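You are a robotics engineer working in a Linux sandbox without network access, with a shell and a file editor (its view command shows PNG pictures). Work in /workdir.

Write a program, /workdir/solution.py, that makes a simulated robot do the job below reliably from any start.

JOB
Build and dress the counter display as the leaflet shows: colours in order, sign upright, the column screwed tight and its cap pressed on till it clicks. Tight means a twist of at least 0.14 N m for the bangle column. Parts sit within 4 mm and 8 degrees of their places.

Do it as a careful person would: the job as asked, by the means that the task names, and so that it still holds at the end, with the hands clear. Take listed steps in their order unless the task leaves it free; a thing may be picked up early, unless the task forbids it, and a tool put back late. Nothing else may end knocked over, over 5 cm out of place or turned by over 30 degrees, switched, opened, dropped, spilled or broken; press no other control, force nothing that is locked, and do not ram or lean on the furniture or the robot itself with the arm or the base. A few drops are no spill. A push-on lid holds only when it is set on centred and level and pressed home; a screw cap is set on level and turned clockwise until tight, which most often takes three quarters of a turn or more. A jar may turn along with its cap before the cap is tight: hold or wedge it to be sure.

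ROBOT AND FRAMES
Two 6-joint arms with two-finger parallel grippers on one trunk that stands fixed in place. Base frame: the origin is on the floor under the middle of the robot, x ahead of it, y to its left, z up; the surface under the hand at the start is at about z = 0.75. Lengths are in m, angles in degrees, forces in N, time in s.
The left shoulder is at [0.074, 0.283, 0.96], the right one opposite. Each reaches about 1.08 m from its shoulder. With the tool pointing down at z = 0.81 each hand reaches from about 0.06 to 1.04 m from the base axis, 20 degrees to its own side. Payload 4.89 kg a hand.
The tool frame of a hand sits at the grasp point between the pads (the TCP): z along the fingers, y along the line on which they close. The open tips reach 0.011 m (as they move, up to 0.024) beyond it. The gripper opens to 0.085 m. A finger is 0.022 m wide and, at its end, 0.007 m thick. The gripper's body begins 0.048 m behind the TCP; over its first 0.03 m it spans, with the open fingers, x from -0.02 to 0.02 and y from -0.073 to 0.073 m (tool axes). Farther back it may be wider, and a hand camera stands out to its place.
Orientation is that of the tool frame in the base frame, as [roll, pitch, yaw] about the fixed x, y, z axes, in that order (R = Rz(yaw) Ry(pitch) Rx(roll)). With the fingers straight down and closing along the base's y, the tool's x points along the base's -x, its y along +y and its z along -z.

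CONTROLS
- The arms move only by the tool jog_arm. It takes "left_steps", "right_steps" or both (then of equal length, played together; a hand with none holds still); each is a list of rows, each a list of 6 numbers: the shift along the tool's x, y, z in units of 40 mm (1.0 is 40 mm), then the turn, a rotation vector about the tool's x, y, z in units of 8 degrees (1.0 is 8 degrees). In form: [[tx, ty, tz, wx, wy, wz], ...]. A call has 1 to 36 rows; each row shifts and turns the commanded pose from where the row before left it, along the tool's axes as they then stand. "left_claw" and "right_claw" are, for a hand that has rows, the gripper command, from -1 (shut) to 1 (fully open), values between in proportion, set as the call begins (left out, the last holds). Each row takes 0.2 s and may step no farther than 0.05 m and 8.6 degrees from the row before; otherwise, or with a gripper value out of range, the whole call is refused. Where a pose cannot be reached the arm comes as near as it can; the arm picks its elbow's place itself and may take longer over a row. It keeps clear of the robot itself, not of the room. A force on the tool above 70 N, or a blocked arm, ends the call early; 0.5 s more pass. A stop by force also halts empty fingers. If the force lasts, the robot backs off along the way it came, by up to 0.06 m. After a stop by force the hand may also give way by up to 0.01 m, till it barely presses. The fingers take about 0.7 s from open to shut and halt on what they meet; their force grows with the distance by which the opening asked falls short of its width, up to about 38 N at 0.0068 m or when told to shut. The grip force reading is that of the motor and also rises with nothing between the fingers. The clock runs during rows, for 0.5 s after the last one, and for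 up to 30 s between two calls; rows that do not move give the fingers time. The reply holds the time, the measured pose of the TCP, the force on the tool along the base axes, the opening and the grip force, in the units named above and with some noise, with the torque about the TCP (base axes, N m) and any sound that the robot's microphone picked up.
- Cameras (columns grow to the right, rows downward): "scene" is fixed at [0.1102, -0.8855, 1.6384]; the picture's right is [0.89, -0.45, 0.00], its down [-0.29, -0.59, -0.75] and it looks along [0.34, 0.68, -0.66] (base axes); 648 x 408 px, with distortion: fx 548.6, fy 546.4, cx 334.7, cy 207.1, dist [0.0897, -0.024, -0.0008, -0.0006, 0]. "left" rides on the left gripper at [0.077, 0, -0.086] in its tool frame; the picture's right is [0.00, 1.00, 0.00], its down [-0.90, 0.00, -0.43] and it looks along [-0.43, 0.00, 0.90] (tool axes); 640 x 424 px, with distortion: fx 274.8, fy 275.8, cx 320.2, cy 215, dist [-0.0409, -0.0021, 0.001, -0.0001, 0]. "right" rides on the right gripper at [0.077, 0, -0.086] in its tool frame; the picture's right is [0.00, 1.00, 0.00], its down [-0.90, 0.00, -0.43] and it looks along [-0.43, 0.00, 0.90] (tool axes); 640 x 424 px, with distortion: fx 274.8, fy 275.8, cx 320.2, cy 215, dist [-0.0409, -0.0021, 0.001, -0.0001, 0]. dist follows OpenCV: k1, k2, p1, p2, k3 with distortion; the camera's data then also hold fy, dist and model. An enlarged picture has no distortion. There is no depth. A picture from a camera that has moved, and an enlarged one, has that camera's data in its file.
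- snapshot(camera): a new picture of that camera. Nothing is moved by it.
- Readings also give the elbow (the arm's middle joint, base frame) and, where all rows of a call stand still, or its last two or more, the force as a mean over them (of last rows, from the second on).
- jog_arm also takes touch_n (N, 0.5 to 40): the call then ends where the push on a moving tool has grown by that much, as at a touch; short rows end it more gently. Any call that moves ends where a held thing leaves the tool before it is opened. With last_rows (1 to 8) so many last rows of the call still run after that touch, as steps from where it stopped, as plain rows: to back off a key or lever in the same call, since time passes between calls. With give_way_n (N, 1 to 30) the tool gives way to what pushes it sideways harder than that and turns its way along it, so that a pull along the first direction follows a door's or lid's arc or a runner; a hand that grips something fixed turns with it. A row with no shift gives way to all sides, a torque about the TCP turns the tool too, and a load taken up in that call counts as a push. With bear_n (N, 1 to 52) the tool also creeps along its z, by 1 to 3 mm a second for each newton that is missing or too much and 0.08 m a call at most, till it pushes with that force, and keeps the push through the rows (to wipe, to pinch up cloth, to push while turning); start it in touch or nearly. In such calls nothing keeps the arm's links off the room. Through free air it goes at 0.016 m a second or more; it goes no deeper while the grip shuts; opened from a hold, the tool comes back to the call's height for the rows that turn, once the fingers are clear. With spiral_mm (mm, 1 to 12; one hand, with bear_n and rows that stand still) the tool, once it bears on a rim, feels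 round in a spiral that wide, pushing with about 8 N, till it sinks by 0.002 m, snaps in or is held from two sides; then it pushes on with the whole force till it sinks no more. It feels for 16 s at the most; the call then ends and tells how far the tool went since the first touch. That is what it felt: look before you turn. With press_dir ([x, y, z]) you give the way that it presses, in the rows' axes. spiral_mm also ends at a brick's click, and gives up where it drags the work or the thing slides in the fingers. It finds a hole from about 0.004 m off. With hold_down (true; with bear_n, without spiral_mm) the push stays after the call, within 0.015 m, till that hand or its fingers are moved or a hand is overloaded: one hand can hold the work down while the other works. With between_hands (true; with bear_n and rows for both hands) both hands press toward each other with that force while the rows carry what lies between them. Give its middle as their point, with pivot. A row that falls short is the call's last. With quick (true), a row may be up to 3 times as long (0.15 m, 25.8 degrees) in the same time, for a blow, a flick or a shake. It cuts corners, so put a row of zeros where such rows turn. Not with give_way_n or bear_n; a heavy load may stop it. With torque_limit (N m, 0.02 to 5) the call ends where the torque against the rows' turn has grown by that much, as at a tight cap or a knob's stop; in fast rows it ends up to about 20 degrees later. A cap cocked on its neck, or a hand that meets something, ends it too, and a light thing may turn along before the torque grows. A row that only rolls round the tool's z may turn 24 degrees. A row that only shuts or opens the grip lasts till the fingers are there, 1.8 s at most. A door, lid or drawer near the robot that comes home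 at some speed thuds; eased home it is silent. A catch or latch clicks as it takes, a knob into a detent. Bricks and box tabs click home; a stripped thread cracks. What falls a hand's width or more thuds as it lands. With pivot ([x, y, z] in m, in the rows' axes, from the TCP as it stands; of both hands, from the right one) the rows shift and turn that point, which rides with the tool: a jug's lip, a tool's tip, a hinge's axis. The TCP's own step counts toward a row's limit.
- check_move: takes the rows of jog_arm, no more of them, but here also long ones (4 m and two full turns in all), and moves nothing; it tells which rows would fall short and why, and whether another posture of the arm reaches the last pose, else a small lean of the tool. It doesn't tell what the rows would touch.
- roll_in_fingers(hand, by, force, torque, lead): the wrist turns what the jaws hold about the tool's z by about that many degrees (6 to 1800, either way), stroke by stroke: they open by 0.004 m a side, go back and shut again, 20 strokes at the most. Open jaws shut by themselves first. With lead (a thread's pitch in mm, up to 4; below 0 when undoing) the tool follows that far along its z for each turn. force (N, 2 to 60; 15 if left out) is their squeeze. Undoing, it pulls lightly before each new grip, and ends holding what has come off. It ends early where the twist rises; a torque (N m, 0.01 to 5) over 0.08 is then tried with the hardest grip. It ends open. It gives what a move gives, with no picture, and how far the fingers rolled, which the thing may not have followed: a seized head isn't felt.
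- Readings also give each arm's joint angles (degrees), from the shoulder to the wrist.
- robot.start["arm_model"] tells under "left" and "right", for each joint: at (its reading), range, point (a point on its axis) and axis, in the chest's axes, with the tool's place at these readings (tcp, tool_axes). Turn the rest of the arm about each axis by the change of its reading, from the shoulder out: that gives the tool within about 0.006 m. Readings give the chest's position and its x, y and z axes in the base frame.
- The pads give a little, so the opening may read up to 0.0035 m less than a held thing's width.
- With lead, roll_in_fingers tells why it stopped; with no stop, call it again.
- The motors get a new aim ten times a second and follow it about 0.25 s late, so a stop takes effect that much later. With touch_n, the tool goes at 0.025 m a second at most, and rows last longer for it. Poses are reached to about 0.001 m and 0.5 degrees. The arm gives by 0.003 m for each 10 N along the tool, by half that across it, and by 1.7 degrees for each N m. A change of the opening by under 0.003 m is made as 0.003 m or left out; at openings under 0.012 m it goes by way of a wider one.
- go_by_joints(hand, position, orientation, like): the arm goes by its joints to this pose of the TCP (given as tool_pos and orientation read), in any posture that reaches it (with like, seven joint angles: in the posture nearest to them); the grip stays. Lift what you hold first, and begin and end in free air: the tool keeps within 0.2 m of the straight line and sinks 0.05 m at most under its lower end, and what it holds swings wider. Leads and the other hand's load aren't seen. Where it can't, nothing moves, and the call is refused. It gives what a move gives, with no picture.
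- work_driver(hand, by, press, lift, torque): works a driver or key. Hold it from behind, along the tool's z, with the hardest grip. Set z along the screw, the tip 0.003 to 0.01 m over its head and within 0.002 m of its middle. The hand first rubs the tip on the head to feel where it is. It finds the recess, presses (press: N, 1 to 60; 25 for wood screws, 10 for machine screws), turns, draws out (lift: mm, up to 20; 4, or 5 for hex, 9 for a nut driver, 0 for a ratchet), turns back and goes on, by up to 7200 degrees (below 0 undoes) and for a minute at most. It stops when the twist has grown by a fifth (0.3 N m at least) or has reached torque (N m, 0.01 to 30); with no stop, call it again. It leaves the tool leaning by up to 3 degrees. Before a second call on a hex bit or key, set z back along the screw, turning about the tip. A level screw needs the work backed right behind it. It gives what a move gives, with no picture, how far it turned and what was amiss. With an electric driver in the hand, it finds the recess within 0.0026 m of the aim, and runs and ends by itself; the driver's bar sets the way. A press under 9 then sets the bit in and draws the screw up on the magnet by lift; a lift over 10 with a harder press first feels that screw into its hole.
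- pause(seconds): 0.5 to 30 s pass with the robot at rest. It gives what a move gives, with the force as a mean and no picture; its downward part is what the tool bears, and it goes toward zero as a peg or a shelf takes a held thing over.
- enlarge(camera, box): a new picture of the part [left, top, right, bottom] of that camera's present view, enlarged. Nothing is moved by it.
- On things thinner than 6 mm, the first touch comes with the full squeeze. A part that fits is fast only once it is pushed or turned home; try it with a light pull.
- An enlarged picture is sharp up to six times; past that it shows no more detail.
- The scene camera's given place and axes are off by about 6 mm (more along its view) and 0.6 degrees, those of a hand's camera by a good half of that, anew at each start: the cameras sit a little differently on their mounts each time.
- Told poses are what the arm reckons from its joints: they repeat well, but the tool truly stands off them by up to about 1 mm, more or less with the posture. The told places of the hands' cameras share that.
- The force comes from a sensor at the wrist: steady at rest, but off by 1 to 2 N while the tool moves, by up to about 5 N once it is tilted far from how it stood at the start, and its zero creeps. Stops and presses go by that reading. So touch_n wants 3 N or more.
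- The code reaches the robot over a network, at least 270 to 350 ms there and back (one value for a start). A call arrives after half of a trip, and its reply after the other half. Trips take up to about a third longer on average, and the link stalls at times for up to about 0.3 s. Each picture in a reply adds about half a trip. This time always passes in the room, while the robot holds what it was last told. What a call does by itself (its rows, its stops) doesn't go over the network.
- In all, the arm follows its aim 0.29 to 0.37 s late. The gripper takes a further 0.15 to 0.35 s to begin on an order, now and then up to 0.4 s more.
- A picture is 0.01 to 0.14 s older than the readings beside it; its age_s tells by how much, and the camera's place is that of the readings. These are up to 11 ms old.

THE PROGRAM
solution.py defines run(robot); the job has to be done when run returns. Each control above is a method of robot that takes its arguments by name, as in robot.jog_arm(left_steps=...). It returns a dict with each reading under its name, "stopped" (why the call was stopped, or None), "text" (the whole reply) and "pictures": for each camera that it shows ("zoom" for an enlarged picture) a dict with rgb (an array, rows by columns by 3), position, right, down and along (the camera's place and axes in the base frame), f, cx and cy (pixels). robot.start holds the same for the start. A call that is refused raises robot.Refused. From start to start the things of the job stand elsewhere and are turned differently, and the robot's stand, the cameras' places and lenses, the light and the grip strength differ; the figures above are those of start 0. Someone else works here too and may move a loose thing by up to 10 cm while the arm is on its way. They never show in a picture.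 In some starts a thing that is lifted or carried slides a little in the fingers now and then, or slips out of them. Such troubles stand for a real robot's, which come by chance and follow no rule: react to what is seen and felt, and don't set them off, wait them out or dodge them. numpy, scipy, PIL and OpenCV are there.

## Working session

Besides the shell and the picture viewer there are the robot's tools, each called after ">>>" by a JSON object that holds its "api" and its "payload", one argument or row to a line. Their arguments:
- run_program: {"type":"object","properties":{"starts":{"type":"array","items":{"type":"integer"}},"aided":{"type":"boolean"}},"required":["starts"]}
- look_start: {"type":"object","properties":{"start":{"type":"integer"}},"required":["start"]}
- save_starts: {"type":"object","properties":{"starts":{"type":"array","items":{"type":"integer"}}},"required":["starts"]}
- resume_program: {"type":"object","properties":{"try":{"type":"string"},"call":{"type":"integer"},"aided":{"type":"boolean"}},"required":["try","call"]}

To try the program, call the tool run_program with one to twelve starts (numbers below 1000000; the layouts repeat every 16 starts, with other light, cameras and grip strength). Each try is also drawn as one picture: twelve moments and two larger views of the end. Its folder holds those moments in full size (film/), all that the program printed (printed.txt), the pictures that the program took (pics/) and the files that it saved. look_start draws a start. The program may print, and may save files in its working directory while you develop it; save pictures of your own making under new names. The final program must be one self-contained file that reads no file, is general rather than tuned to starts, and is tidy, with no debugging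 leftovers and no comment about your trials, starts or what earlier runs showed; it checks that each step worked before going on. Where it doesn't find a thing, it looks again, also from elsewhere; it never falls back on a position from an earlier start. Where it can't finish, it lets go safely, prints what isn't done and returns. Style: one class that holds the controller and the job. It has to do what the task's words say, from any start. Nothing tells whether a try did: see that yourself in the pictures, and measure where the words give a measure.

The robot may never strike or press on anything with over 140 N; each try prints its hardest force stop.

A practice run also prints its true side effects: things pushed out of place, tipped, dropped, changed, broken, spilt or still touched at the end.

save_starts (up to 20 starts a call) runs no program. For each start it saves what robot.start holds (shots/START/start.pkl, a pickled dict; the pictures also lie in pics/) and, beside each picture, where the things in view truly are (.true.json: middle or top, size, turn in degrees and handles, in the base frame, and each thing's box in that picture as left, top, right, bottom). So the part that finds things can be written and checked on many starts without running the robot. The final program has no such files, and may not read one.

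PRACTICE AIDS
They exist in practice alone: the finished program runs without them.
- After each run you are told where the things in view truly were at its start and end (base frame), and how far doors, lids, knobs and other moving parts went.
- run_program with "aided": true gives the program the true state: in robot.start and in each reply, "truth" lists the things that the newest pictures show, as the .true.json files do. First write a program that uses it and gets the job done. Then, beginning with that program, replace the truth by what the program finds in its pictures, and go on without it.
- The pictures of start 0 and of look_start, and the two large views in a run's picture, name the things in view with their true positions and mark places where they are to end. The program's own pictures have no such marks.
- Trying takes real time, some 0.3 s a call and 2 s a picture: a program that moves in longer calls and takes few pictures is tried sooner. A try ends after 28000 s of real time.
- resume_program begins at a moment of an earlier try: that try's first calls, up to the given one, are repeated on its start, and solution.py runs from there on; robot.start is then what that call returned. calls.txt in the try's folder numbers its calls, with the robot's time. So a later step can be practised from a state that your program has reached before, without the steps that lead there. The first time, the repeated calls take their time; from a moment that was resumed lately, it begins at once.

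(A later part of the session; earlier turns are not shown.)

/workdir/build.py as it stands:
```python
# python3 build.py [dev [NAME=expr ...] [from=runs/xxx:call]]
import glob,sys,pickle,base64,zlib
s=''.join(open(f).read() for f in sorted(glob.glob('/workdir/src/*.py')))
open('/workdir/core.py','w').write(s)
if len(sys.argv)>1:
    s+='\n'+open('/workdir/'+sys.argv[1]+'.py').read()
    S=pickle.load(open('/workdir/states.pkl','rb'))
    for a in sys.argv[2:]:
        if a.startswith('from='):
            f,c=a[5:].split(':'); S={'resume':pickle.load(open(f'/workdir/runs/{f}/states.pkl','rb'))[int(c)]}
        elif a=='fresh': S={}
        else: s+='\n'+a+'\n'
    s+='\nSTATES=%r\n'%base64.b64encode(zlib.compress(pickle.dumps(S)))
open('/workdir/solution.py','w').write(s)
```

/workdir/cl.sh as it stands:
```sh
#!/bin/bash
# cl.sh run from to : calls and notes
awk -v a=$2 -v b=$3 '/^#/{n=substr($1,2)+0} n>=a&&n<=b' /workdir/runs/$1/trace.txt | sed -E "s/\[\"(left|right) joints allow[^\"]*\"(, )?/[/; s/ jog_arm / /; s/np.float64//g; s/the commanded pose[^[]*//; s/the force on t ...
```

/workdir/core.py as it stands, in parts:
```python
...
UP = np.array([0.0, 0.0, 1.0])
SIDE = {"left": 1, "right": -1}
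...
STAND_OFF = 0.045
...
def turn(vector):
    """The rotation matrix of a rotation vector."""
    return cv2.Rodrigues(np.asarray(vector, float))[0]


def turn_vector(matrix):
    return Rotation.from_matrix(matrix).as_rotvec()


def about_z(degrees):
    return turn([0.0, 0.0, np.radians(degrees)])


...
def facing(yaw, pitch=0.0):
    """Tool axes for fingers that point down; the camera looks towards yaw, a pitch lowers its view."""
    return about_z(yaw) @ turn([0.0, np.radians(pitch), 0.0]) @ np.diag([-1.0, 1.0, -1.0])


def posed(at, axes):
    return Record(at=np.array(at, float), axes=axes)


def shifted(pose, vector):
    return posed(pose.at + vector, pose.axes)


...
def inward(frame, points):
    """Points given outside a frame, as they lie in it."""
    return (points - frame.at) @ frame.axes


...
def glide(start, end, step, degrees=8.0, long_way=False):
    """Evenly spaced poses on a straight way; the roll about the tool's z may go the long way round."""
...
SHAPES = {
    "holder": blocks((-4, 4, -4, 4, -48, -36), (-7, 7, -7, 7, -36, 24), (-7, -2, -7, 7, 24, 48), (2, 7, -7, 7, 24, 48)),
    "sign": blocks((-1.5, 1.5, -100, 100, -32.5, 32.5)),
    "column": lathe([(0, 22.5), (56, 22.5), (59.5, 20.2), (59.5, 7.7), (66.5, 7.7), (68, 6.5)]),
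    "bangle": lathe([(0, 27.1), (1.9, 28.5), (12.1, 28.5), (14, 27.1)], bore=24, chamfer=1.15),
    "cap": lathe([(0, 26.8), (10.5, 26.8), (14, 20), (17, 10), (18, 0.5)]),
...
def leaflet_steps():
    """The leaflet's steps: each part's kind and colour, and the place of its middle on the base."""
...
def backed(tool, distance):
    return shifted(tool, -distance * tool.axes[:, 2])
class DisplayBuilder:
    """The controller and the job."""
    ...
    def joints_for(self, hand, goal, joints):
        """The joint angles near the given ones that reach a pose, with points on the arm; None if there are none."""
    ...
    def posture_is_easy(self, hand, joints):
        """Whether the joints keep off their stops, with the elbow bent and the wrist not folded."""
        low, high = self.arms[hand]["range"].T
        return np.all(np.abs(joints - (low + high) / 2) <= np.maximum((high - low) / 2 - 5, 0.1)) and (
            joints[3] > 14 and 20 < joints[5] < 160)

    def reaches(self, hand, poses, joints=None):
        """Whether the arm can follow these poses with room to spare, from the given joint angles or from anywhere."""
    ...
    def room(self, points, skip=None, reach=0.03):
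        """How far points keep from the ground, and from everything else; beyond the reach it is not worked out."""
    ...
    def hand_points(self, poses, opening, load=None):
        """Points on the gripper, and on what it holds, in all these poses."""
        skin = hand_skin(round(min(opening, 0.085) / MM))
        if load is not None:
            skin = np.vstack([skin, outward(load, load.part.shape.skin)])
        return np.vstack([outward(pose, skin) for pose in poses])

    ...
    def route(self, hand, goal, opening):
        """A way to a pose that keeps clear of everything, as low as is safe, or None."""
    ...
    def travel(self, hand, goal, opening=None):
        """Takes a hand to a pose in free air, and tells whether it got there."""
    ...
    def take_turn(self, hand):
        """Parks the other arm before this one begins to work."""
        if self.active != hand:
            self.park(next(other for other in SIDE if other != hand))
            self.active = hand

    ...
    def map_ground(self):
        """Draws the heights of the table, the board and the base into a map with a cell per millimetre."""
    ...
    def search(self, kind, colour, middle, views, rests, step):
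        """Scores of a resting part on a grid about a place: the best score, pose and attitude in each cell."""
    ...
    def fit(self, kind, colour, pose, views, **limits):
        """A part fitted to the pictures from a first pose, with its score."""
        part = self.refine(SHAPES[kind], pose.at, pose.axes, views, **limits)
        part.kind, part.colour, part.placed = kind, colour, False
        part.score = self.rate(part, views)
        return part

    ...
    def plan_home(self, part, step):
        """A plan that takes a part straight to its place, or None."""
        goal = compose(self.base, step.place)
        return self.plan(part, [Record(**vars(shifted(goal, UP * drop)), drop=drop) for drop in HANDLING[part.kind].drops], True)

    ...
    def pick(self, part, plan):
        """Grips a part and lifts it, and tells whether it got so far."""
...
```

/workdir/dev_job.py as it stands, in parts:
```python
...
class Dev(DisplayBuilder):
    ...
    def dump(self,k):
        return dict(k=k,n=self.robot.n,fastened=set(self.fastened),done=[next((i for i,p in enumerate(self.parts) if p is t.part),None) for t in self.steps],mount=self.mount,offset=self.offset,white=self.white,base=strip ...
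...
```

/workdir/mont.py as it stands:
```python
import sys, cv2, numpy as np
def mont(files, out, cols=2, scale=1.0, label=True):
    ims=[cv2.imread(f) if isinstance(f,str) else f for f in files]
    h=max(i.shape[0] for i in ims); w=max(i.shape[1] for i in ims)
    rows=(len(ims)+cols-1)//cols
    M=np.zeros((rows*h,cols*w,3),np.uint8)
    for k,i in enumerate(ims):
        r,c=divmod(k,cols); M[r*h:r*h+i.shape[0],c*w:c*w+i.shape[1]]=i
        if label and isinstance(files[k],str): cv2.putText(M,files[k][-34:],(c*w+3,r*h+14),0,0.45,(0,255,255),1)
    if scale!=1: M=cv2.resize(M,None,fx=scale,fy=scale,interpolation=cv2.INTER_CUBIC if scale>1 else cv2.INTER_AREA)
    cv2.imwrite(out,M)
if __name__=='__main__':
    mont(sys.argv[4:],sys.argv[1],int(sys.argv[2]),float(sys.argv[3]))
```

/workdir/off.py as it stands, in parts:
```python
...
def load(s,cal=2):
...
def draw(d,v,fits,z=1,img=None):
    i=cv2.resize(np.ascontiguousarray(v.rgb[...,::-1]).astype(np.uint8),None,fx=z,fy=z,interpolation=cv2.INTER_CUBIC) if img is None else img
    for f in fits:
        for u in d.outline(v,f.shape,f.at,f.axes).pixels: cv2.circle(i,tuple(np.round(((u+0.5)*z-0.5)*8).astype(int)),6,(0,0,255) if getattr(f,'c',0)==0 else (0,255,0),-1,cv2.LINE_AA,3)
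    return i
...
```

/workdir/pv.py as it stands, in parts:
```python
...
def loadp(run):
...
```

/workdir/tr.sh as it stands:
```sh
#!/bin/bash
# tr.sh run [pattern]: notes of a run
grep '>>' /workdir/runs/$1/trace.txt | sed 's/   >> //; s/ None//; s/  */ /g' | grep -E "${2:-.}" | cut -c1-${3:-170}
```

```bash
cd /workdir && cat pv.py; cat > st.py <<'E'
from off import *
import sys
def state(run,call=None):
    S=pickle.load(open(f'/workdir/runs/{run}/pics.pkl','rb'))[0] if call is None else pickle.load(open(f'/workdir/runs/{run}/states.pkl','rb'))[call]
    d=DisplayBuilder.__new__(DisplayBuilder); d.held=None; d.clicked=False; d.shunned=[]
    vars(d).update({k:v for k,v in S.items() if k not in('k','n','s','done')}); d.steps=leaflet_steps()
    for t,i in zip(d.steps,S.get('done',[])): t.part=None if i is None else d.parts[i]
    d.leaflet.shape=SHAPES['leaflet']; d.base.shape=SHAPES['base']; d.board.shape=SHAPES['board']
    for p in d.parts: p.shape=SHAPES[p.kind]
    d.map_ground(); return d
def show(d,kind=None):
    for p in d.parts:
        if not p.placed and (kind is None or kind in p.kind): print(p.kind,p.colour,np.round(inward(d.base,p.at)*1e3),np.round(p.axes[:,2],2),np.round(p.axes[:,0],2),round(getattr(p,'score',0),2))
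E
python3 - <<'E'
from st import *
d=state('019_start17'); show(d,'holder')
d=state('019_start22'); show(d,'short'); p=[p for p in d.parts if p.kind=='short post' and not p.placed][0]
pl=d.plan_home(p,d.steps[10]); print(pl.hand,pl.pick.tool,pl.pick.room,pl.pick.opening,d.aim[pl.hand],d.readings[pl.hand+'_joint angles'])
g=backed(pl.pick.tool,STAND_OFF); print(d.route(pl.hand,g,.085) is None,d.route(pl.hand,g,pl.pick.opening) is None, d.room(d.hand_points([g],.085)), d.room(d.hand_points([g],pl.pick.opening)))
print(d.joints_for(pl.hand,g,d.arms[pl.hand]['at'])[0]); print(d.arms[pl.hand]['range'])
for z in (0,.03,.06,.1,.15): print(d.joints_for(pl.hand,shifted(g,UP*z),d.arms[pl.hand]['at'])[0], d.reaches(pl.hand,[shifted(g,UP*z)]))
E
./cl.sh 019_start18 49 62;  ./tr.sh 019_start22 . 130 | sed -n '/step 10/,$p' | head -14
```

```text
# python3 pv.py run idx... : overlays of noted fits
from off import *
import sys
def loadp(run):
    S,P=pickle.load(open(f'/workdir/runs/{run}/pics.pkl','rb'))
    d=DisplayBuilder.__new__(DisplayBuilder); vars(d).update({k:v for k,v in S.items() if k not in('k','n')}); d.held=None
    d.leaflet.shape=SHAPES['leaflet']; d.base.shape=SHAPES['base']; d.board.shape=SHAPES['board']; d.map_ground(); d.parts=[]; out=[]
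    for n,tag,fit,prior,hand,png,lens,told,op,t,others in P:
        rgb=cv2.imdecode(png,1)[...,::-1]; d.pose=lambda h:shifted(told,d.offset[h]); d.readings[hand+'_opening']=op
        v=d.make_view(hand,dict(rgb=rgb,f=lens[0,0],fy=lens[1,1],cx=lens[0,2],cy=lens[1,2]))
        fit.shape=SHAPES[fit.kind]
        for o in others: o.shape=SHAPES[o.kind]
        v.screens=[o for o in others+[d.base,d.board] if o.shape.distance(inward(o,np.linspace(fit.at,v.at,20))).min()<max(fit.shape.size)/2+0.01]
        out.append(NS(n=n,tag=tag,fit=fit,prior=prior,view=v,truth=t,others=others))
    return d,out
if __name__=='__main__':
    d,P=loadp(sys.argv[1]); sel=sys.argv[2:]; I=[]
    for p in P:
        if not sel or str(p.n) in sel or p.tag in sel or p.fit.kind.split()[0] in sel:
            i=draw(d,p.view,[p.fit]); i=cv2.resize(i,(640,424)); cv2.putText(i,f'{p.n} {p.tag} {p.fit.score:.2f}',(5,22),0,.7,(255,255,0),2); I.append(i)
    mont(I,'v/a.png',3 if len(I)<=9 else 4,1 if len(I)<=6 else .75)
holder gold [ 40. 216.   1.] [0.06 1.   0.04] [-1.    0.06 -0.08] 0.58
holder gold [ 15. 321.  30.] [ 0. -0.  1.] [ 1. -0. -0.] 0.5
short post white [-119. -101.   -8.] [-1. -0. -0.] [-0. -0.  1.] 0.82
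right namespace(at=array([ 0.4169, -0.0504,  0.7883]), axes=array([[-0.7065, -0.0015,  0.7077],
       [-0.001 ,  1.    ,  0.0011],
       [-0.7078,  0.    , -0.7065]])) 0.005636900761948277 0.040999999999999995 namespace(at=array([ 0.35, -0.36,  1.1 ]), axes=array([[-1.,  0.,  0.],
       [ 0.,  1.,  0.],
       [ 0.,  0., -1.]])) [-15.1, -32.2, 0.0, 118.9, 86.6, 90.1, -15.1]
False False (np.float64(0.03290605134612094), np.float64(0.03)) (np.float64(0.02506836639647257), np.float64(0.028329236986186942))
[ 47.8504  31.8448   0.     137.8788 203.6715 121.5976  37.8876]
[[-170.  170.]
 [ -95.  112.]
 [   0.    0.]
 [   2.  164.]
 [ -66.  273.]
 [-170.  170.]
 [-175.  175.]]
[ 47.8504  31.8448   0.     137.8788 203.6715 121.5976  37.8876] True
[ 47.8464  26.0379   0.     138.065  198.0503 121.5925  37.8838] True
[ 47.8451  20.2818   0.     137.7279 191.9587 121.5928  37.8831] True
[ 47.8487  13.137    0.     136.5956 183.6811 121.5962  37.8863] True
[ 47.8512   5.3111   0.     134.1371 173.3954 121.5981  37.8885] True
#50 left 15 {c1.0} p=[0.2775,0.034,0.8764] F=[-0.3,-0.5,0.1] M=[0.06,-0.04,0.0] w=0.0852 g=0.0
#52 left 13 {c1.0} p=[0.2778,0.0638,0.8765] F=[-0.1,-0.5,-0.2] M=[0.08,-0.02,0.01] w=0.0852 g=0.0
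   >> inspect sign wine s0.72 tilt1.2 moved[ 1.25  0.58 -2.96] err[ 1.61 -0.04 -2.46] t0
   >> off [-193.3  -36.7  -85. ] 1.2
   >> plan (left,True,0,(0.0),(0.5),12,12,(0.0))
#54 left 9 {c-0.51} p=[0.2978,0.049,0.845] F=[-0.3,-0.4,1.0] M=[0.06,-0.05,-0.01] w=0.0213 g=0.1
   >> last sign wine s0.55 tilt1.2 moved[-1.95  0.08  0.  ] err[-0.35  0.05 -2.46] t0
#56 left 7 {touch_n: 6} p=[0.2954,0.0495,0.8125] F=[-0.3,0.2,0.9] M=[-0.02,-0.05,-0.01] w=0.0213 g=0.1
#57 left 8 {touch_n: 6} p=[0.2946,0.0491,0.8005] F=[0.0,-0.8,0.5] M=[0.12,-0.01,0.0] w=0.0213 g=0.0
#58 left 3 {c-1.0} p=[0.2951,0.049,0.8006] F=[2.0,-1.0,0.8] M=[0.08,-0.16,-0.09] w=0.0033 g=21.2
#59 left 8 p=[0.2944,0.0493,0.8305] F=[-0.2,-0.7,-0.2] M=[0.1,-0.04,-0.01] w=0.0027 g=20.6
#60 left 13 p=[0.4901,0.0851,0.9197] F=[-0.4,-0.6,0.3] M=[0.08,-0.05,-0.01] w=0.0027 g=20.9
   >> holes [0 1 2 3 4] [[0.49,-0.2],[0.41,-0.13],[0.35,-0.02],[0.27,-0.1],[0.1,-0.27]]
   >> held sign wine s0.75 tilt6.5  err[ 1.25 -2.44 -9.18] t0 [-2.56  1.07  5.81] -6.7 | steady 0.58 slid 0.75 [-2.56  1.07  5.81] -6.7
==== step 10 short post white call 332
inspect short post white s0.76 tilt89.4 moved[ 0.23 -0.28 0.38] err[ 0.27 -0.63 0.37] t90
off [186.9 198.1 -34.1] 89.4
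plan ('left', False, 75, np.float64(1.6), np.float64(2.5), 10, 12, 0)
last short post white s0.72 tilt89.4 moved[-0.09 0.53 0. ] err[ 0.18 -0.1 0.37] t90
held short post white s0.67 tilt90.1 err[0.46 0.05 0.06] t91 [-0.33 0.04 -0. ] -0.0 | steady 0.67 slid 0.68 [ 0.41 0.04 -0.98] 0.8
seat [0.1 1. 0.1]
inspect short post white s0.83 tilt90.4 moved[-0.21 0.63 0.32] err[-0.36 0.42 0.38] t90
off [-99.7 211.6 -22.1] 90.4
plan ('right', True, 45, np.float64(1.9), np.float64(5.2), 6, 8, np.float64(0.005))
no way
inspect short post white s0.84 tilt90.5 moved[ 0.05 -0.15 -0.08] err[-0.3 0.28 0.3 ] t90
off [-99.6 211.5 -22.2] 90.5
plan ('right', True, 45, np.float64(1.9), np.float64(5.4), 6, 8, np.float64(0.005))
```

```bash
cd /workdir && ./cl.sh 019_start22 356 364 330 | grep -v '>>'; ./cl.sh 019_start18 62 76 170| cut -c1-170; python3 - <<'E'
import re
t=open('/workdir/runs/019_start22/calls.txt').read().split('\n'); print(t[357][:300])
E
```

```text
#356 right 3 p=[0.3652,0.2123,0.8333] F=[0.3,0.3,-2.5] M=[0.0,-0.23,-0.04] w=0.0412 g=0.0  [right hand out of reach,approached as far as the arm can: row 1 (row 1: the arm would meet the other arm; short by 0.013 m and 0.0 degrees)]
#357 right 19 {c1.0} p=[0.3487,-0.3597,1.0992] F=[-0.3,-0.4,-2.0] M=[0.06,-0.05,0.0] w=0.0851 g=0.1
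#358 left 11 {c1.0} p=[0.3863,0.1968,0.8562] F=[-0.3,-0.3,0.3] M=[0.02,-0.08,0.01] w=0.0848 g=0.0
#360 left 13 {c1.0} p=[0.3859,0.2264,0.8562] F=[0.3,-0.9,0.1] M=[0.11,-0.01,0.01] w=0.0848 g=0.1
#362 left 10 {c1.0} p=[0.3486,0.3597,1.1] F=[-0.3,-0.3,0.0] M=[0.04,-0.06,-0.03] w=0.0848 g=0.0
#363 right 29 {c-0.04} p=[0.3645,0.2119,0.8371] F=[-0.2,-0.3,-2.2] M=[0.06,-0.25,0.03] w=0.0403 g=0.0  [right hand out of reach,approached as far as the arm can: row 27 (row 27: the arm would meet the other arm; short by 0.018 m and 0.0 degrees)]
#364 right 3 p=[0.3645,0.2118,0.8372] F=[-0.1,-0.4,-2.2] M=[0.07,-0.24,0.04] w=0.0403 g=0.0  [right hand out of reach,approached as far as the arm can: row 1 (row 1: the arm would meet the other arm; short by 0.017 m and 0.0 degrees)]
#63 left 3 p=[0.4903,0.0862,0.9184] F=[-0.3,-0.4,0.4] M=[0.06,-0.05,0.0] w=0.0027 g=20.8
#64 left 17 {touch_n: 5} p=[0.4907,0.086,0.8905] F=[0.0,-0.1,3.9] M=[-0.3,0.03,-0.01] w=0.0027 g=20.5
   >> seat [ 0.6 -0.3 -1. ]
#65 left 7 {touch_n: 12} p=[0.4905,0.087,0.8819] F=[0.0,0.0,5.2] M=[-0.17,-0.1,0.03] w=0.0027 g=21.2
   >> push [ 0.4  0.7 -9.6]
#66 left 3 {c-0.51} p=[0.4904,0.0871,0.8818] F=[-0.3,-0.6,0.8] M=[0.06,-0.06,0.0] w=0.0207 g=0.0
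#67 left 8 p=[0.4895,0.0807,0.9248] F=[0.0,-0.5,0.7] M=[0.06,0.0,0.01] w=0.0207 g=0.0
#68 left 14 {c1.0} p=[0.4504,0.0484,0.9719] F=[-0.1,-0.4,0.8] M=[0.03,-0.05,-0.02] w=0.0852 g=0.0
#69 left 3 p=[0.4501,0.0494,0.9738] F=[0.2,-0.5,0.8] M=[0.07,0.0,-0.02] w=0.0852 g=0.0
   >> base [0.6  0.6  0.63] [-0.71  0.14  0.  ] 0.03
#71 left 9 {c1.0} p=[0.4727,0.0717,0.949] F=[-0.1,-0.3,0.5] M=[0.04,-0.01,0.01] w=0.0852 g=0.1
#73 left 13 {c1.0} p=[0.4725,0.1014,0.9491] F=[-0.5,-0.3,0.7] M=[0.05,-0.04,0.01] w=0.0852 g=0.1
   >> inspect sign wine s0.69 tilt5.1 moved[ 1.3  -0.55  1.59] err[ 1.85 -3.33 -7.53] t0
   >> off [ 2.  0. -8.] 5.1
   >> plan (left,True,0,(0.0),(0.6),12,12,(0.0))
#75 left 9 {c-0.51} p=[0.4878,0.0849,0.9171] F=[0.0,-0.3,0.8] M=[0.04,0.01,0.0] w=0.0213 g=0.0
   >> last sign wine s0.09 tilt5.1 moved[-0.01 -0.   -0.  ] err[ 1.84 -3.33 -7.53] t0
358 887.5 s jog_arm
```

```bash
cd /workdir && export OMP_NUM_THREADS=1 && python3 pv.py 019_start18 53 62 74
```

```text
(no output)
```

View /workdir/v/a.png

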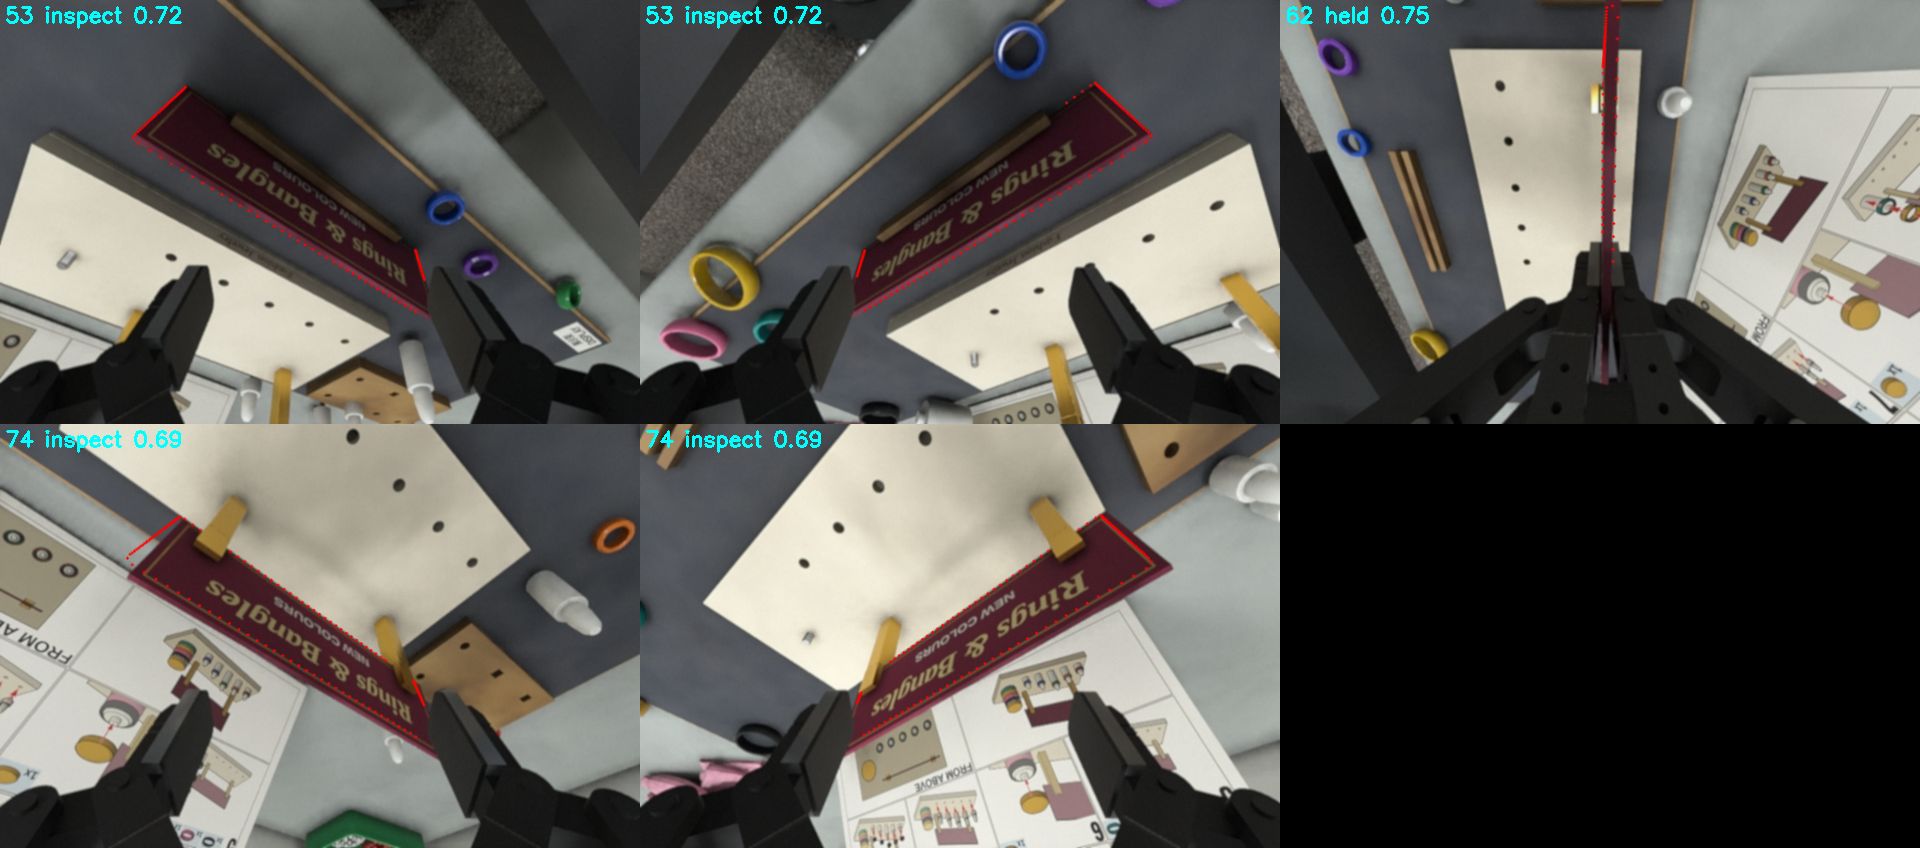

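```bash
cd /workdir && ./tr.sh 019_start18 . 140 | sed -n '/step 6/,/step 7/p' | head -9; ./tr.sh 019_start19 . 140 | sed -n '/step 13/,$p' | grep -vE '^(base|holes|off)' | head -52;  ./tr.sh 019_start21 . 140 | sed -n '/step 16/,$p' | head -12
```

```text
==== step 6 bangle pink call 235
inspect bangle pink s0.87 tilt0.1 moved[ 0.4 -0.14 -0. ] err[ 0.23 -0.3 -0. ] t0
off [-184.2 -217.3 -48. ] 0.0
plan ('right', False, 15, np.float64(0.9), np.float64(1.5), 7, 7, 0)
last bangle pink s0.88 tilt0.0 moved[-0.16 -0.07 -0. ] err[ 0.07 -0.37 -0. ] t0
missed
inspect bangle pink s0.00 tilt8.5 moved[ 2.93 -0.14 -2.25]
inspect bangle pink s0.92 tilt0.4 moved[-0.33 -0.12 0.08] err[-0.52 -0.14 0.08] t0
off [-126.4 -182.4 -48. ] 0.0
==== step 13 tall post white call 402
inspect tall post white s0.80 tilt96.1 moved[0.37 0.24 0.79] err[ 0.27 0.21 -0.27] t96
plan ('left', False, 90, np.float64(2.4), np.float64(2.7), 12, 12, 0)
last tall post white s0.76 tilt96.1 moved[ 0.24 -0.17 0. ] err[ 0.51 0.04 -0.27] t96
again
lost
inspect tall post white s0.85 tilt90.3 moved[ 0.52 0.35 -0.59] err[ 0.39 0.29 -0.94] t90
plan ('left', True, 45, np.float64(2.3), np.float64(5.7), 7, 3, np.float64(0.005))
last tall post white s0.82 tilt90.3 moved[-0.08 -0.47 0. ] err[ 0.31 -0.18 -0.94] t90
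held tall post white s0.26 tilt0.1 err[-0.18 0.67 -1.41] t0 [1.25 0.08 0. ] -0.0 | steady 0.26 slid 0.29 [-0.79 0.27 1.79] -0.6
seat [-0.5 0.6 7. ]
spiral [ 0.8 0.8 -5.4]
inspect tall post white s0.69 tilt0.1 moved[-0.13 -0.91 0.95] err[ 0.13 -0.01 -0.27] t0
==== step 14 ring red call 528
inspect ring red s0.82 tilt46.8 moved[0.15 0.16 1.98] err[-0.37 0.03 0.39] t46
plan ('left', True, 0, np.float64(0.0), np.float64(1.8), 6, 5, np.float64(0.001))
last ring red s0.77 tilt46.8 moved[-0.29 -0.26 -0. ] err[-0.66 -0.23 0.39] t46
blocked
inspect ring red s0.76 tilt45.1 moved[0.23 0.29 2.45] err[-0.45 0.2 0.28] t46
plan ('left', True, 0, np.float64(0.0), np.float64(2.1), 6, 5, np.float64(0.001))
last ring red s0.71 tilt45.1 moved[ 0.05 -0.3 -0. ] err[-0.4 -0.1 0.28] t46
held ring red s0.71 tilt0.2 err[-0.37 0.01 -0.7 ] t1 [ 0.39 -0.01 0. ] 0.0 | steady 0.71 slid 0.77 [-1.4 0.05 2.44] -0.4
seat [ 0.2 -0.2 -0.5]
inspect ring red s0.70 tilt2.8 moved[-0.11 -0. 0.28] err[-0.18 -0.18 -0.22] t0
==== step 15 ring orange call 604
inspect ring orange s0.74 tilt89.1 moved[0.61 0.28 0.59] err[ 0.04 -0.33 -0.72] t90
plan ('left', True, 45, np.float64(0.9), np.float64(3.7), 9, 5, np.float64(0.01))
last ring orange s0.71 tilt89.1 moved[-0.34 0.27 -0. ] err[-0.3 -0.06 -0.72] t90
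held ring orange s0.69 tilt0.1 err[ 0.03 -0.23 -0.65] t179 [ 0.04 -0.25 -0. ] -0.0 | steady 0.69 slid 0.73 [-0.45 -0.08 0.41] -1.2
seat [ 0. -0.1 -4.2]
inspect ring orange s0.40 tilt27.4 moved[-0.13 1.23 2.49] err[-0.03 1.18 7.24] t180
inspect ring orange s0.71 tilt66.0 moved[-17.68 6.16 -5.06]
inspect ring orange s0.64 tilt58.1 moved[ 1.48 0.66 -3.42]
plan ('left', True, 30, np.float64(0.7), np.float64(2.9), 9, 5, np.float64(0.01))
last ring orange s0.09 tilt58.1 moved[-0.91 0.01 -0. ]
inspect ring orange s0.71 tilt57.0 moved[ 3.04 1.61 -4.79]
plan ('right', False, 75, np.float64(3.2), np.float64(5.5), 3, 10, 0)
last ring orange s0.32 tilt57.0 moved[-0.42 0.16 -0. ]
missed
inspect ring orange s0.68 tilt56.8 moved[ 2.24 -1.57 -2.31]
plan
FAIL Traceback (most recent call last):
==== step 16 ring green call 465
inspect ring green s0.75 tilt89.7 moved[0.6 0.19 1.46] err[-0.1 0.11 -0.01] t90
off [ 50.9 345.9 -65.6] 89.7
plan ('left', True, 45, np.float64(1.9), np.float64(4.7), 12, 5, np.float64(0.01))
last ring green s0.68 tilt89.7 moved[ 0.02 -0.58 -0. ] err[-0.08 -0.47 -0.01] t90
holes [] []
held ring green s0.73 tilt0.3 err[-0.22 -0.05 0.21] t180 [0.14 0.19 0. ] -0.0 | steady 0.73 slid 0.71 [ 0.12 0.19 -0.07] -0.6
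seat [ 0.4 -0. -4.1]
base [0.8 0.8 0.81] [-0.22 -0.1 0. ] 0.03
inspect ring green s0.41 tilt28.8 moved[-0.13 -1.09 1.49] err[-0.15 -0.93 6.9 ] t180
FAIL Traceback (most recent call last):
```

```bash
cd /workdir && export OMP_NUM_THREADS=1 && ./cl.sh 019_start19 409 415 | grep -v '>>' ; ./cl.sh 019_start19 535 538| grep -v '>>'; ./cl.sh 019_start18 242 246| grep -v '>>'; python3 - <<'E'
from pv import *
d,P=loadp('019_start19'); I=[]
for p in P:
    if p.n>604 and p.tag=='inspect' and p.fit.score>.6 and p.fit.colour=='orange' and p.n>615 and len(I)<4: I.append(cv2.resize(draw(d,p.view,[p.fit]),(640,424))); print(p.n,p.fit.score,inward(d.base,p.fit.at))
mont(I,'v/a.png',4,.6)
E
```

```text
#409 left 7 {touch_n: 6} p=[0.6357,0.4028,0.7914] F=[0.0,0.2,1.0] M=[-0.02,0.01,0.0] w=0.0411 g=0.1
#410 left 8 {touch_n: 6} p=[0.6354,0.4017,0.78] F=[0.1,0.4,0.6] M=[-0.04,0.03,-0.01] w=0.0411 g=0.1
#411 left 3 {c-0.69} p=[0.6354,0.4016,0.7801] F=[-0.1,0.5,0.6] M=[-0.07,0.02,-0.01] w=0.0224 g=21.4
#412 left 8 p=[0.6354,0.4016,0.81] F=[-0.2,0.4,-0.3] M=[-0.09,-0.01,-0.02] w=0.0224 g=21.1
#413 left 23 p=[0.5051,0.2969,0.8948] F=[0.4,0.3,0.4] M=[-0.04,0.09,0.0] w=0.0133 g=0.1 row 15 : the held thing left the tool;
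#414 left 6 p=[0.5049,0.2972,0.9092] F=[-0.5,0.4,0.0] M=[-0.05,-0.05,-0.03] w=0.0133 g=0.0
#415 left 3 {c-0.04} p=[0.5049,0.2972,0.9092] F=[-0.5,0.4,0.1] M=[-0.07,-0.05,-0.03] w=0.0411 g=0.0
#535 left 7 {touch_n: 6} p=[0.2975,-0.008,0.8017] F=[1.0,2.4,1.7] M=[-0.3,0.26,-0.26] w=0.0437 g=0.1  ["left hand out of reach,approached as far as the arm can: row 3 (row 3: the arm would meet the ro
#536 left 21 {touch_n: 6} p=[0.2975,-0.008,0.8017] F=[1.3,2.3,1.6] M=[-0.29,0.28,-0.26] w=0.0437 g=0.1
#537 left 4 p=[0.2898,-0.0088,0.8074] F=[1.9,2.6,2.0] M=[-0.29,0.39,-0.3] w=0.0437 g=0.0
#538 left 13 {c1.0} p=[0.3996,0.0996,0.9435] F=[-0.7,-0.2,0.6] M=[0.03,-0.07,-0.02] w=0.0853 g=0.0
#243 right 7 {touch_n: 6} p=[0.264,-0.2697,0.7994] F=[0.1,0.0,0.6] M=[-0.02,-0.01,-0.02] w=0.0753 g=0.0
#244 right 9 {touch_n: 6} p=[0.2604,-0.2692,0.7881] F=[-0.2,-1.0,1.1] M=[0.11,-0.08,-0.05] w=0.0753 g=0.0
#245 right 3 {c0.11} p=[0.2604,-0.2692,0.7881] F=[-0.3,-1.0,1.4] M=[0.12,-0.11,-0.05] w=0.0471 g=0.0
#246 right 3 {c0.76} p=[0.2604,-0.2692,0.7881] F=[-0.2,-0.8,1.5] M=[0.1,-0.11,-0.04] w=0.0753 g=0.0
637 0.7143880490801968 [-0.1568 -0.0174  0.    ]
637 0.7143880490801968 [-0.1568 -0.0174  0.    ]
641 0.6355703363420536 [-0.1553 -0.0167 -0.0034]
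641 0.6355703363420536 [-0.1553 -0.0167 -0.0034]
```

View /workdir/v/a.png

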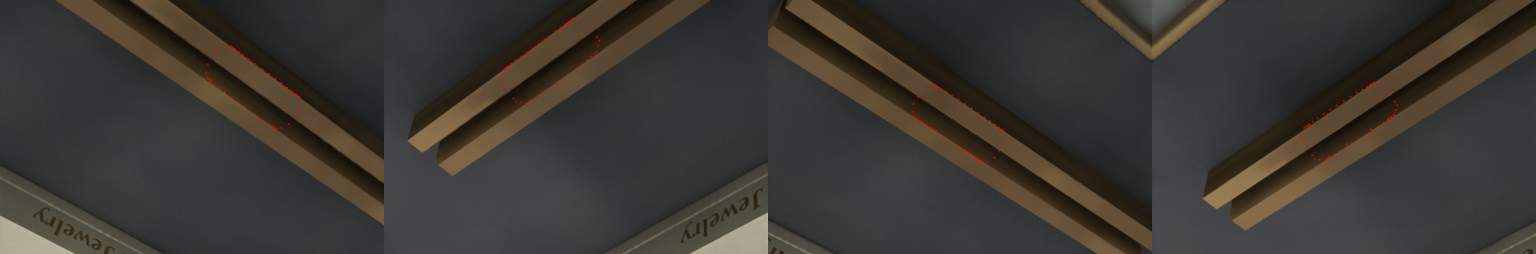

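```bash
cd /workdir
cat > dev_probe.py <<'E'
import pickle
def run(robot):
    d=DisplayBuilder(robot); rng=np.random.default_rng(int(abs(robot.start['left_tool_pos'][0])*1e4)); out=[]
    for hand,side in SIDE.items():
        d.take_turn(hand); hub=posed([0.45,0.15*side,1.0],facing(0)); d.travel(hand,hub,.085)
        j0=np.array(d.readings[hand+'_joint angles'],float); n=0
        while n<220:
            ax=turn(about_z(rng.uniform(0,360))[0]*np.radians(rng.choice([0,20,35,50,55])))@facing(rng.uniform(-150,150))
            g=posed([rng.uniform(.2,.48),rng.uniform(-.25,.45)*side,rng.uniform(.78,.9)],ax)
            way=[shifted(posed(hub.at,ax),[0.05,0,0]),shifted(g,UP*.1),g]
            dense=glide(hub,way[0],.04)+glide(way[0],way[1],.04)+glide(way[1],g,.04)
            j=j0; ok=True; L=[]
            for p in dense:
                j,pts=d.joints_for(hand,p,j)
                if j is None or not d.posture_is_easy(hand,j): ok=False; break
                L.append(pts)
            if not ok or len(dense)>36: continue
            rows=[];last=d.aim[hand]
            for p in dense: rows.append(np.r_[inward(last,p.at)/.04,np.degrees(turn_vector(last.axes.T@p.axes))/8].tolist()); last=p
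            t=robot.check_move(**{hand+'_steps':rows})['text']; out.append((hand,g,j,np.array(L),t,dense)); n+=1
    pickle.dump(out,open('probe.pkl','wb'))
E
python3 build.py dev_probe fresh
```

```text
(no output)
```

>>> {"api": "run_program", "payload": {
  "starts": [16],
  "aided": true
}}

```text
start 16: the program ran to its end; ended at 173 s after 444 calls; force stops 0; side effects: none; picture: runs/020_start16/film.png
truly, at the start (base frame, m): short ring post middle [0.754, 0.304, 0.788], turned 121.0 degrees; resin ring middle [0.695, 0.44, 0.755], turned 180.0 degrees; medium ring post middle [0.784, 0.223, 0.766], turned 24.0 degrees; resin ring middle [0.517, 0.189, 0.767], turned -147.0 degrees; tall ring post middle [0.527, 0.34, 0.802], turned -154.0 degrees; resin ring middle [0.634, 0.43, 0.761], turned 22.0 degrees; medium ring post middle [0.758, 0.106, 0.795], turned -136.0 degrees; resin ring middle [0.414, 0.203, 0.755], turned -84.0 degrees; short ring post middle [0.66, 0.251, 0.79], turned -90.0 degrees; resin ring middle [0.778, 0.413, 0.755], turned -86.0 degrees; sign holder middle [0.66, 0.37, 0.812], turned -90.0 degrees; sign holder middle [0.66, 0.31, 0.812], turned -90.0 degrees; display sign middle [0.495, 0.05, 0.794], turned -90.0 degrees; small resin bangle middle [0.62, -0.26, 0.769], turned -90.0 degrees; small resin bangle middle [0.461, -0.165, 0.769], turned -129.0 degrees; small resin bangle middle [0.54, -0.302, 0.769], turned 76.0 degrees
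truly, at the end (base frame, m): short ring post middle [0.754, 0.304, 0.788], turned 121.0 degrees; resin ring middle [0.695, 0.44, 0.755], turned 180.0 degrees; medium ring post middle [0.784, 0.223, 0.766], turned 24.0 degrees; resin ring middle [0.517, 0.189, 0.767], turned -147.0 degrees; tall ring post middle [0.527, 0.34, 0.802], turned -154.0 degrees; resin ring middle [0.634, 0.43, 0.761], turned 22.0 degrees; medium ring post middle [0.758, 0.106, 0.795], turned -136.0 degrees; resin ring middle [0.414, 0.203, 0.755], turned -84.0 degrees; short ring post middle [0.66, 0.251, 0.79], turned -90.0 degrees; resin ring middle [0.778, 0.413, 0.755], turned -86.0 degrees; sign holder middle [0.66, 0.37, 0.812], turned -90.0 degrees; sign holder middle [0.66, 0.31, 0.812], turned -90.0 degrees; display sign middle [0.495, 0.05, 0.794], turned -90.0 degrees; small resin bangle middle [0.62, -0.26, 0.769], turned -90.0 degrees; small resin bangle middle [0.461, -0.165, 0.769], turned -129.0 degrees; small resin bangle middle [0.54, -0.302, 0.769], turned 76.0 degrees
```

```bash
cd /workdir && python3 - <<'E'
from off import *
import re,collections
O=pickle.load(open('runs/020_start16/probe.pkl','rb'))
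C=collections.Counter(re.sub(r'[\d.\-]+','#',o[4])[:150] for o in O)
for k,v in C.most_common(8): print(v,k)
def why(t):
    m=re.search(r'row (\d+): the arm would meet ([^;]*)',t); return (m.group(2),int(m.group(1))) if m else ('ok',0)
import matplotlib; matplotlib.use('Agg'); import matplotlib.pyplot as plt
f,A=plt.subplots(1,3,figsize=(15,5))
col={}
for h,g,j,L,t,dense in O:
    w,row=why(t); P=L[row-1]; c=col.setdefault(w,'grbmck'[len(col)] )
    for a,k in zip(A,(0,1,2)): a.plot(P[k,0],P[k,1]*SIDE[h],'.',color=c)
print(col); print(O[0][3][-1],O[0][1].at)
plt.tight_layout(); plt.savefig('v/a.png',dpi=75)
E
```

```text
407 every row is in reach
3 right hand would fall short: row #, #, # (row #: the arm would meet the other arm; short by # m and # degrees; no clear posture reaches the last pose 
3 right hand would fall short: row #, #, # (row #: the arm would meet the other arm; short by # m and # degrees; another posture of the arm reaches the 
2 left hand would fall short: row #, #, #, #, # (row #: the arm would meet the other arm; short by # m and # degrees; no clear posture reaches the last 
2 left hand would fall short: row #, #, #, # (row #: the arm would meet the other arm; short by # m and # degrees; another posture of the arm reaches th
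2 left hand would fall short: row # (row #: the arm would meet the robot's body; short by # m and # degrees; no clear posture reaches the last pose from
2 left hand would fall short: row #, #, #, # (row #: the arm would meet the other arm; short by # m and # degrees; no clear posture reaches the last pos
2 right hand would fall short: row #, #, #, # (row #: the arm would meet the other arm; short by # m and # degrees; no clear posture reaches the last poTraceback (most recent call last):
  File "<stdin>", line 8, in <module>
ModuleNotFoundError: No module named 'matplotlib'
```

```bash
cd /workdir && python3 - <<'E'
from off import *
import re,collections
O=pickle.load(open('runs/020_start16/probe.pkl','rb'))
def why(t):
    m=re.search(r'row (\d+): ([^;]*)',t); return (m.group(2),int(m.group(1))) if m else ('ok',0)
I=np.full((500,1500,3),255,np.uint8); col={}; cs=[(0,160,0),(0,0,255),(255,0,0),(255,0,255),(0,0,0)]
for h,g,j,L,t,dense in O:
    w,row=why(t); P=L[row-1]; c=col.setdefault(w,cs[len(col)])
    for k in range(3): cv2.circle(I,(int(k*500+100+P[k,0]*600),int(250-(P[k,1]*SIDE[h]-.1)*500)),3,c,-1)
for k in range(3):
    for v in np.arange(-.1,.61,.1): cv2.line(I,(int(k*500+100+v*600),0),(int(k*500+100+v*600),500),(200,200,200) if abs(v)>.01 else (0,0,0))
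for v in np.arange(-.4,.61,.1): cv2.line(I,(0,int(250-(v-.1)*500)),(1500,int(250-(v-.1)*500)),(200,200,200) if abs(v)>.01 else (0,0,0))
print(col); print(O[0][3][-1],O[0][1].at); cv2.imwrite('v/a.png',I)
E
```

```text
{'ok': (0, 160, 0), 'the arm would meet the other arm': (0, 0, 255), "the arm would meet the robot's body": (255, 0, 0)}
[[ 0.4255  0.1039  1.0885]
 [ 0.3438  0.0066  1.0885]
 [ 0.4154 -0.0216  0.9699]
 [ 0.1969  0.2958  1.3427]
 [ 0.2541  0.2479  1.2791]
 [ 0.3112  0.1999  1.2156]
 [ 0.3684  0.1519  1.152 ]] [0.4117 0.0269 0.8363]
```

View /workdir/v/a.png

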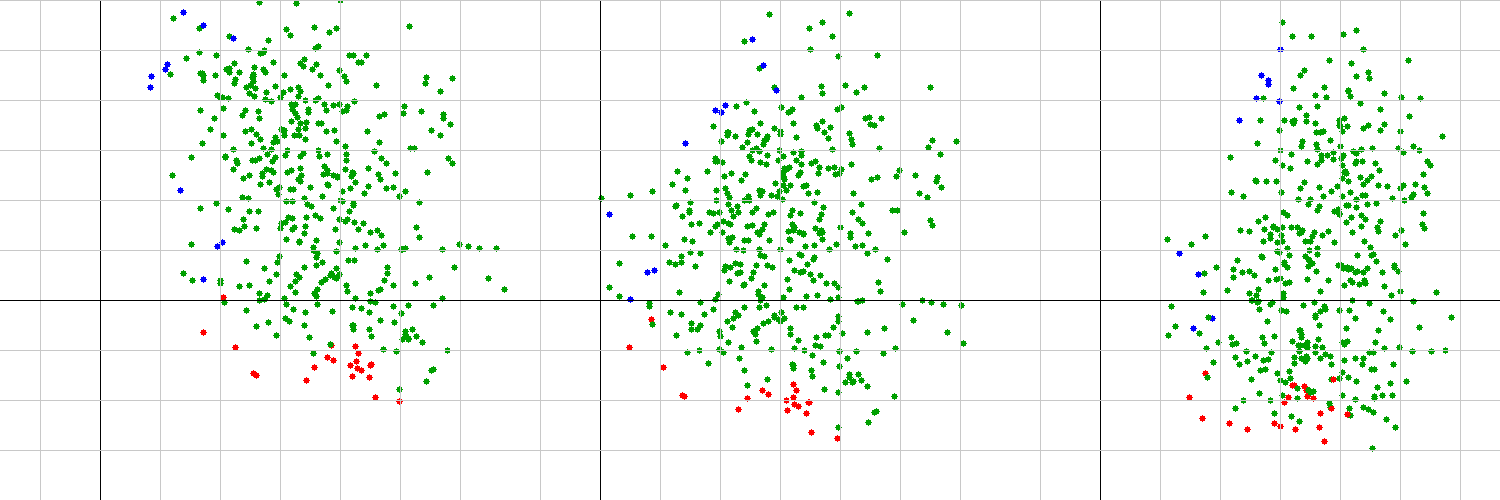

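```bash
cd /workdir && python3 - <<'E'
from off import *
import re,collections
O=pickle.load(open('runs/020_start16/probe.pkl','rb'))
def why(t):
    m=re.search(r'row (\d+): ([^;]*)',t); return (m.group(2),int(m.group(1))) if m else ('ok',0)
def feats(P,h):
    P=P*[1,SIDE[h],1]; W=P[:3]
    seg=np.linspace([.074,-.283,.96],[.35,-.36,1.1],8); seg=np.vstack([seg,[.35,-.36,1.35],[.5,-.36,1.35]])
    return np.linalg.norm(P[:,None]-seg,axis=2).min(), np.linalg.norm(W[:,:2],axis=1).min(), np.linalg.norm(P[3,:2]), W[1,1]
F={}
for h,g,j,L,t,dense in O:
    w,row=why(t); f=feats(L[row-1],h) if row else np.min([feats(P,h) for P in L],0); F.setdefault(w,[]).append(f)
    if 'body' in w: print(np.round(f,2),np.round(L[row-1][3]*[1,SIDE[h],1],2),np.round(j*[SIDE[h],1,1,1,1,1,1]))
for w,f in F.items(): print(w,len(f),np.round(np.percentile(f,[0,2,5,10,50,90,100],axis=0).T,2))
E
```

```text
[0.28 0.1  0.23 0.05] [0.18 0.15 1.27] [ 66.  44.   0. 129. 210. 127.  44.]
[0.67 0.58 0.26 0.52] [-0.01  0.26  1.35] [ -79.   -3.    0.  150.   94.   71. -157.]
[0.5  0.42 0.17 0.38] [-0.13  0.12  1.19] [ -57.  -54.    0.  159.   83.   63. -163.]
[0.39 0.16 0.22 0.17] [0.16 0.15 1.28] [ 68.  42.   0. 148. 212. 142.  23.]
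[0.58 0.43 0.24 0.38] [-0.15  0.18  1.24] [ 47. -47.   0. 154. 107.  90. -77.]
[0.72 0.5  0.34 0.42] [-0.04  0.34  1.37] [ 34.   1.   0. 151. 103.  78.  -7.]
[0.26 0.05 0.22 0.  ] [0.13 0.18 1.3 ] [-72.  36.   0. 122. 148. 144.  40.]
[0.66 0.34 0.35 0.31] [-0.26  0.24  1.18] [ 51. -80.   0. 154.  75.  90.  63.]
[0.34 0.11 0.29 0.06] [0.13 0.27 1.35] [-64.  23.   0. 131. 120. 129. -25.]
[0.67 0.52 0.27 0.47] [-0.06  0.26  1.33] [  61.  -22.    0.  150.   73.   83. -138.]
[0.58 0.44 0.22 0.39] [-0.14  0.18  1.25] [ 50. -45.   0. 152.  95.  74. -80.]
ok 407 [[ 0.11  0.15  0.17  0.21  0.41  0.53  0.54]
 [ 0.03  0.14  0.17  0.22  0.37  0.41  0.44]
 [ 0.22  0.26  0.28  0.3   0.39  0.41  0.42]
 [-0.26 -0.17 -0.14 -0.09  0.11  0.19  0.2 ]]
the arm would meet the other arm 22 [[ 0.08  0.09  0.09  0.1   0.14  0.18  0.21]
 [ 0.09  0.1   0.11  0.18  0.36  0.41  0.47]
 [ 0.21  0.22  0.22  0.23  0.28  0.29  0.29]
 [-0.28 -0.27 -0.26 -0.23 -0.2  -0.14 -0.04]]
the arm would meet the robot's body 11 [[0.26 0.26 0.27 0.28 0.58 0.67 0.72]
 [0.05 0.06 0.07 0.1  0.42 0.52 0.58]
 [0.17 0.18 0.2  0.22 0.24 0.34 0.35]
 [0.   0.01 0.03 0.05 0.38 0.47 0.52]]
```

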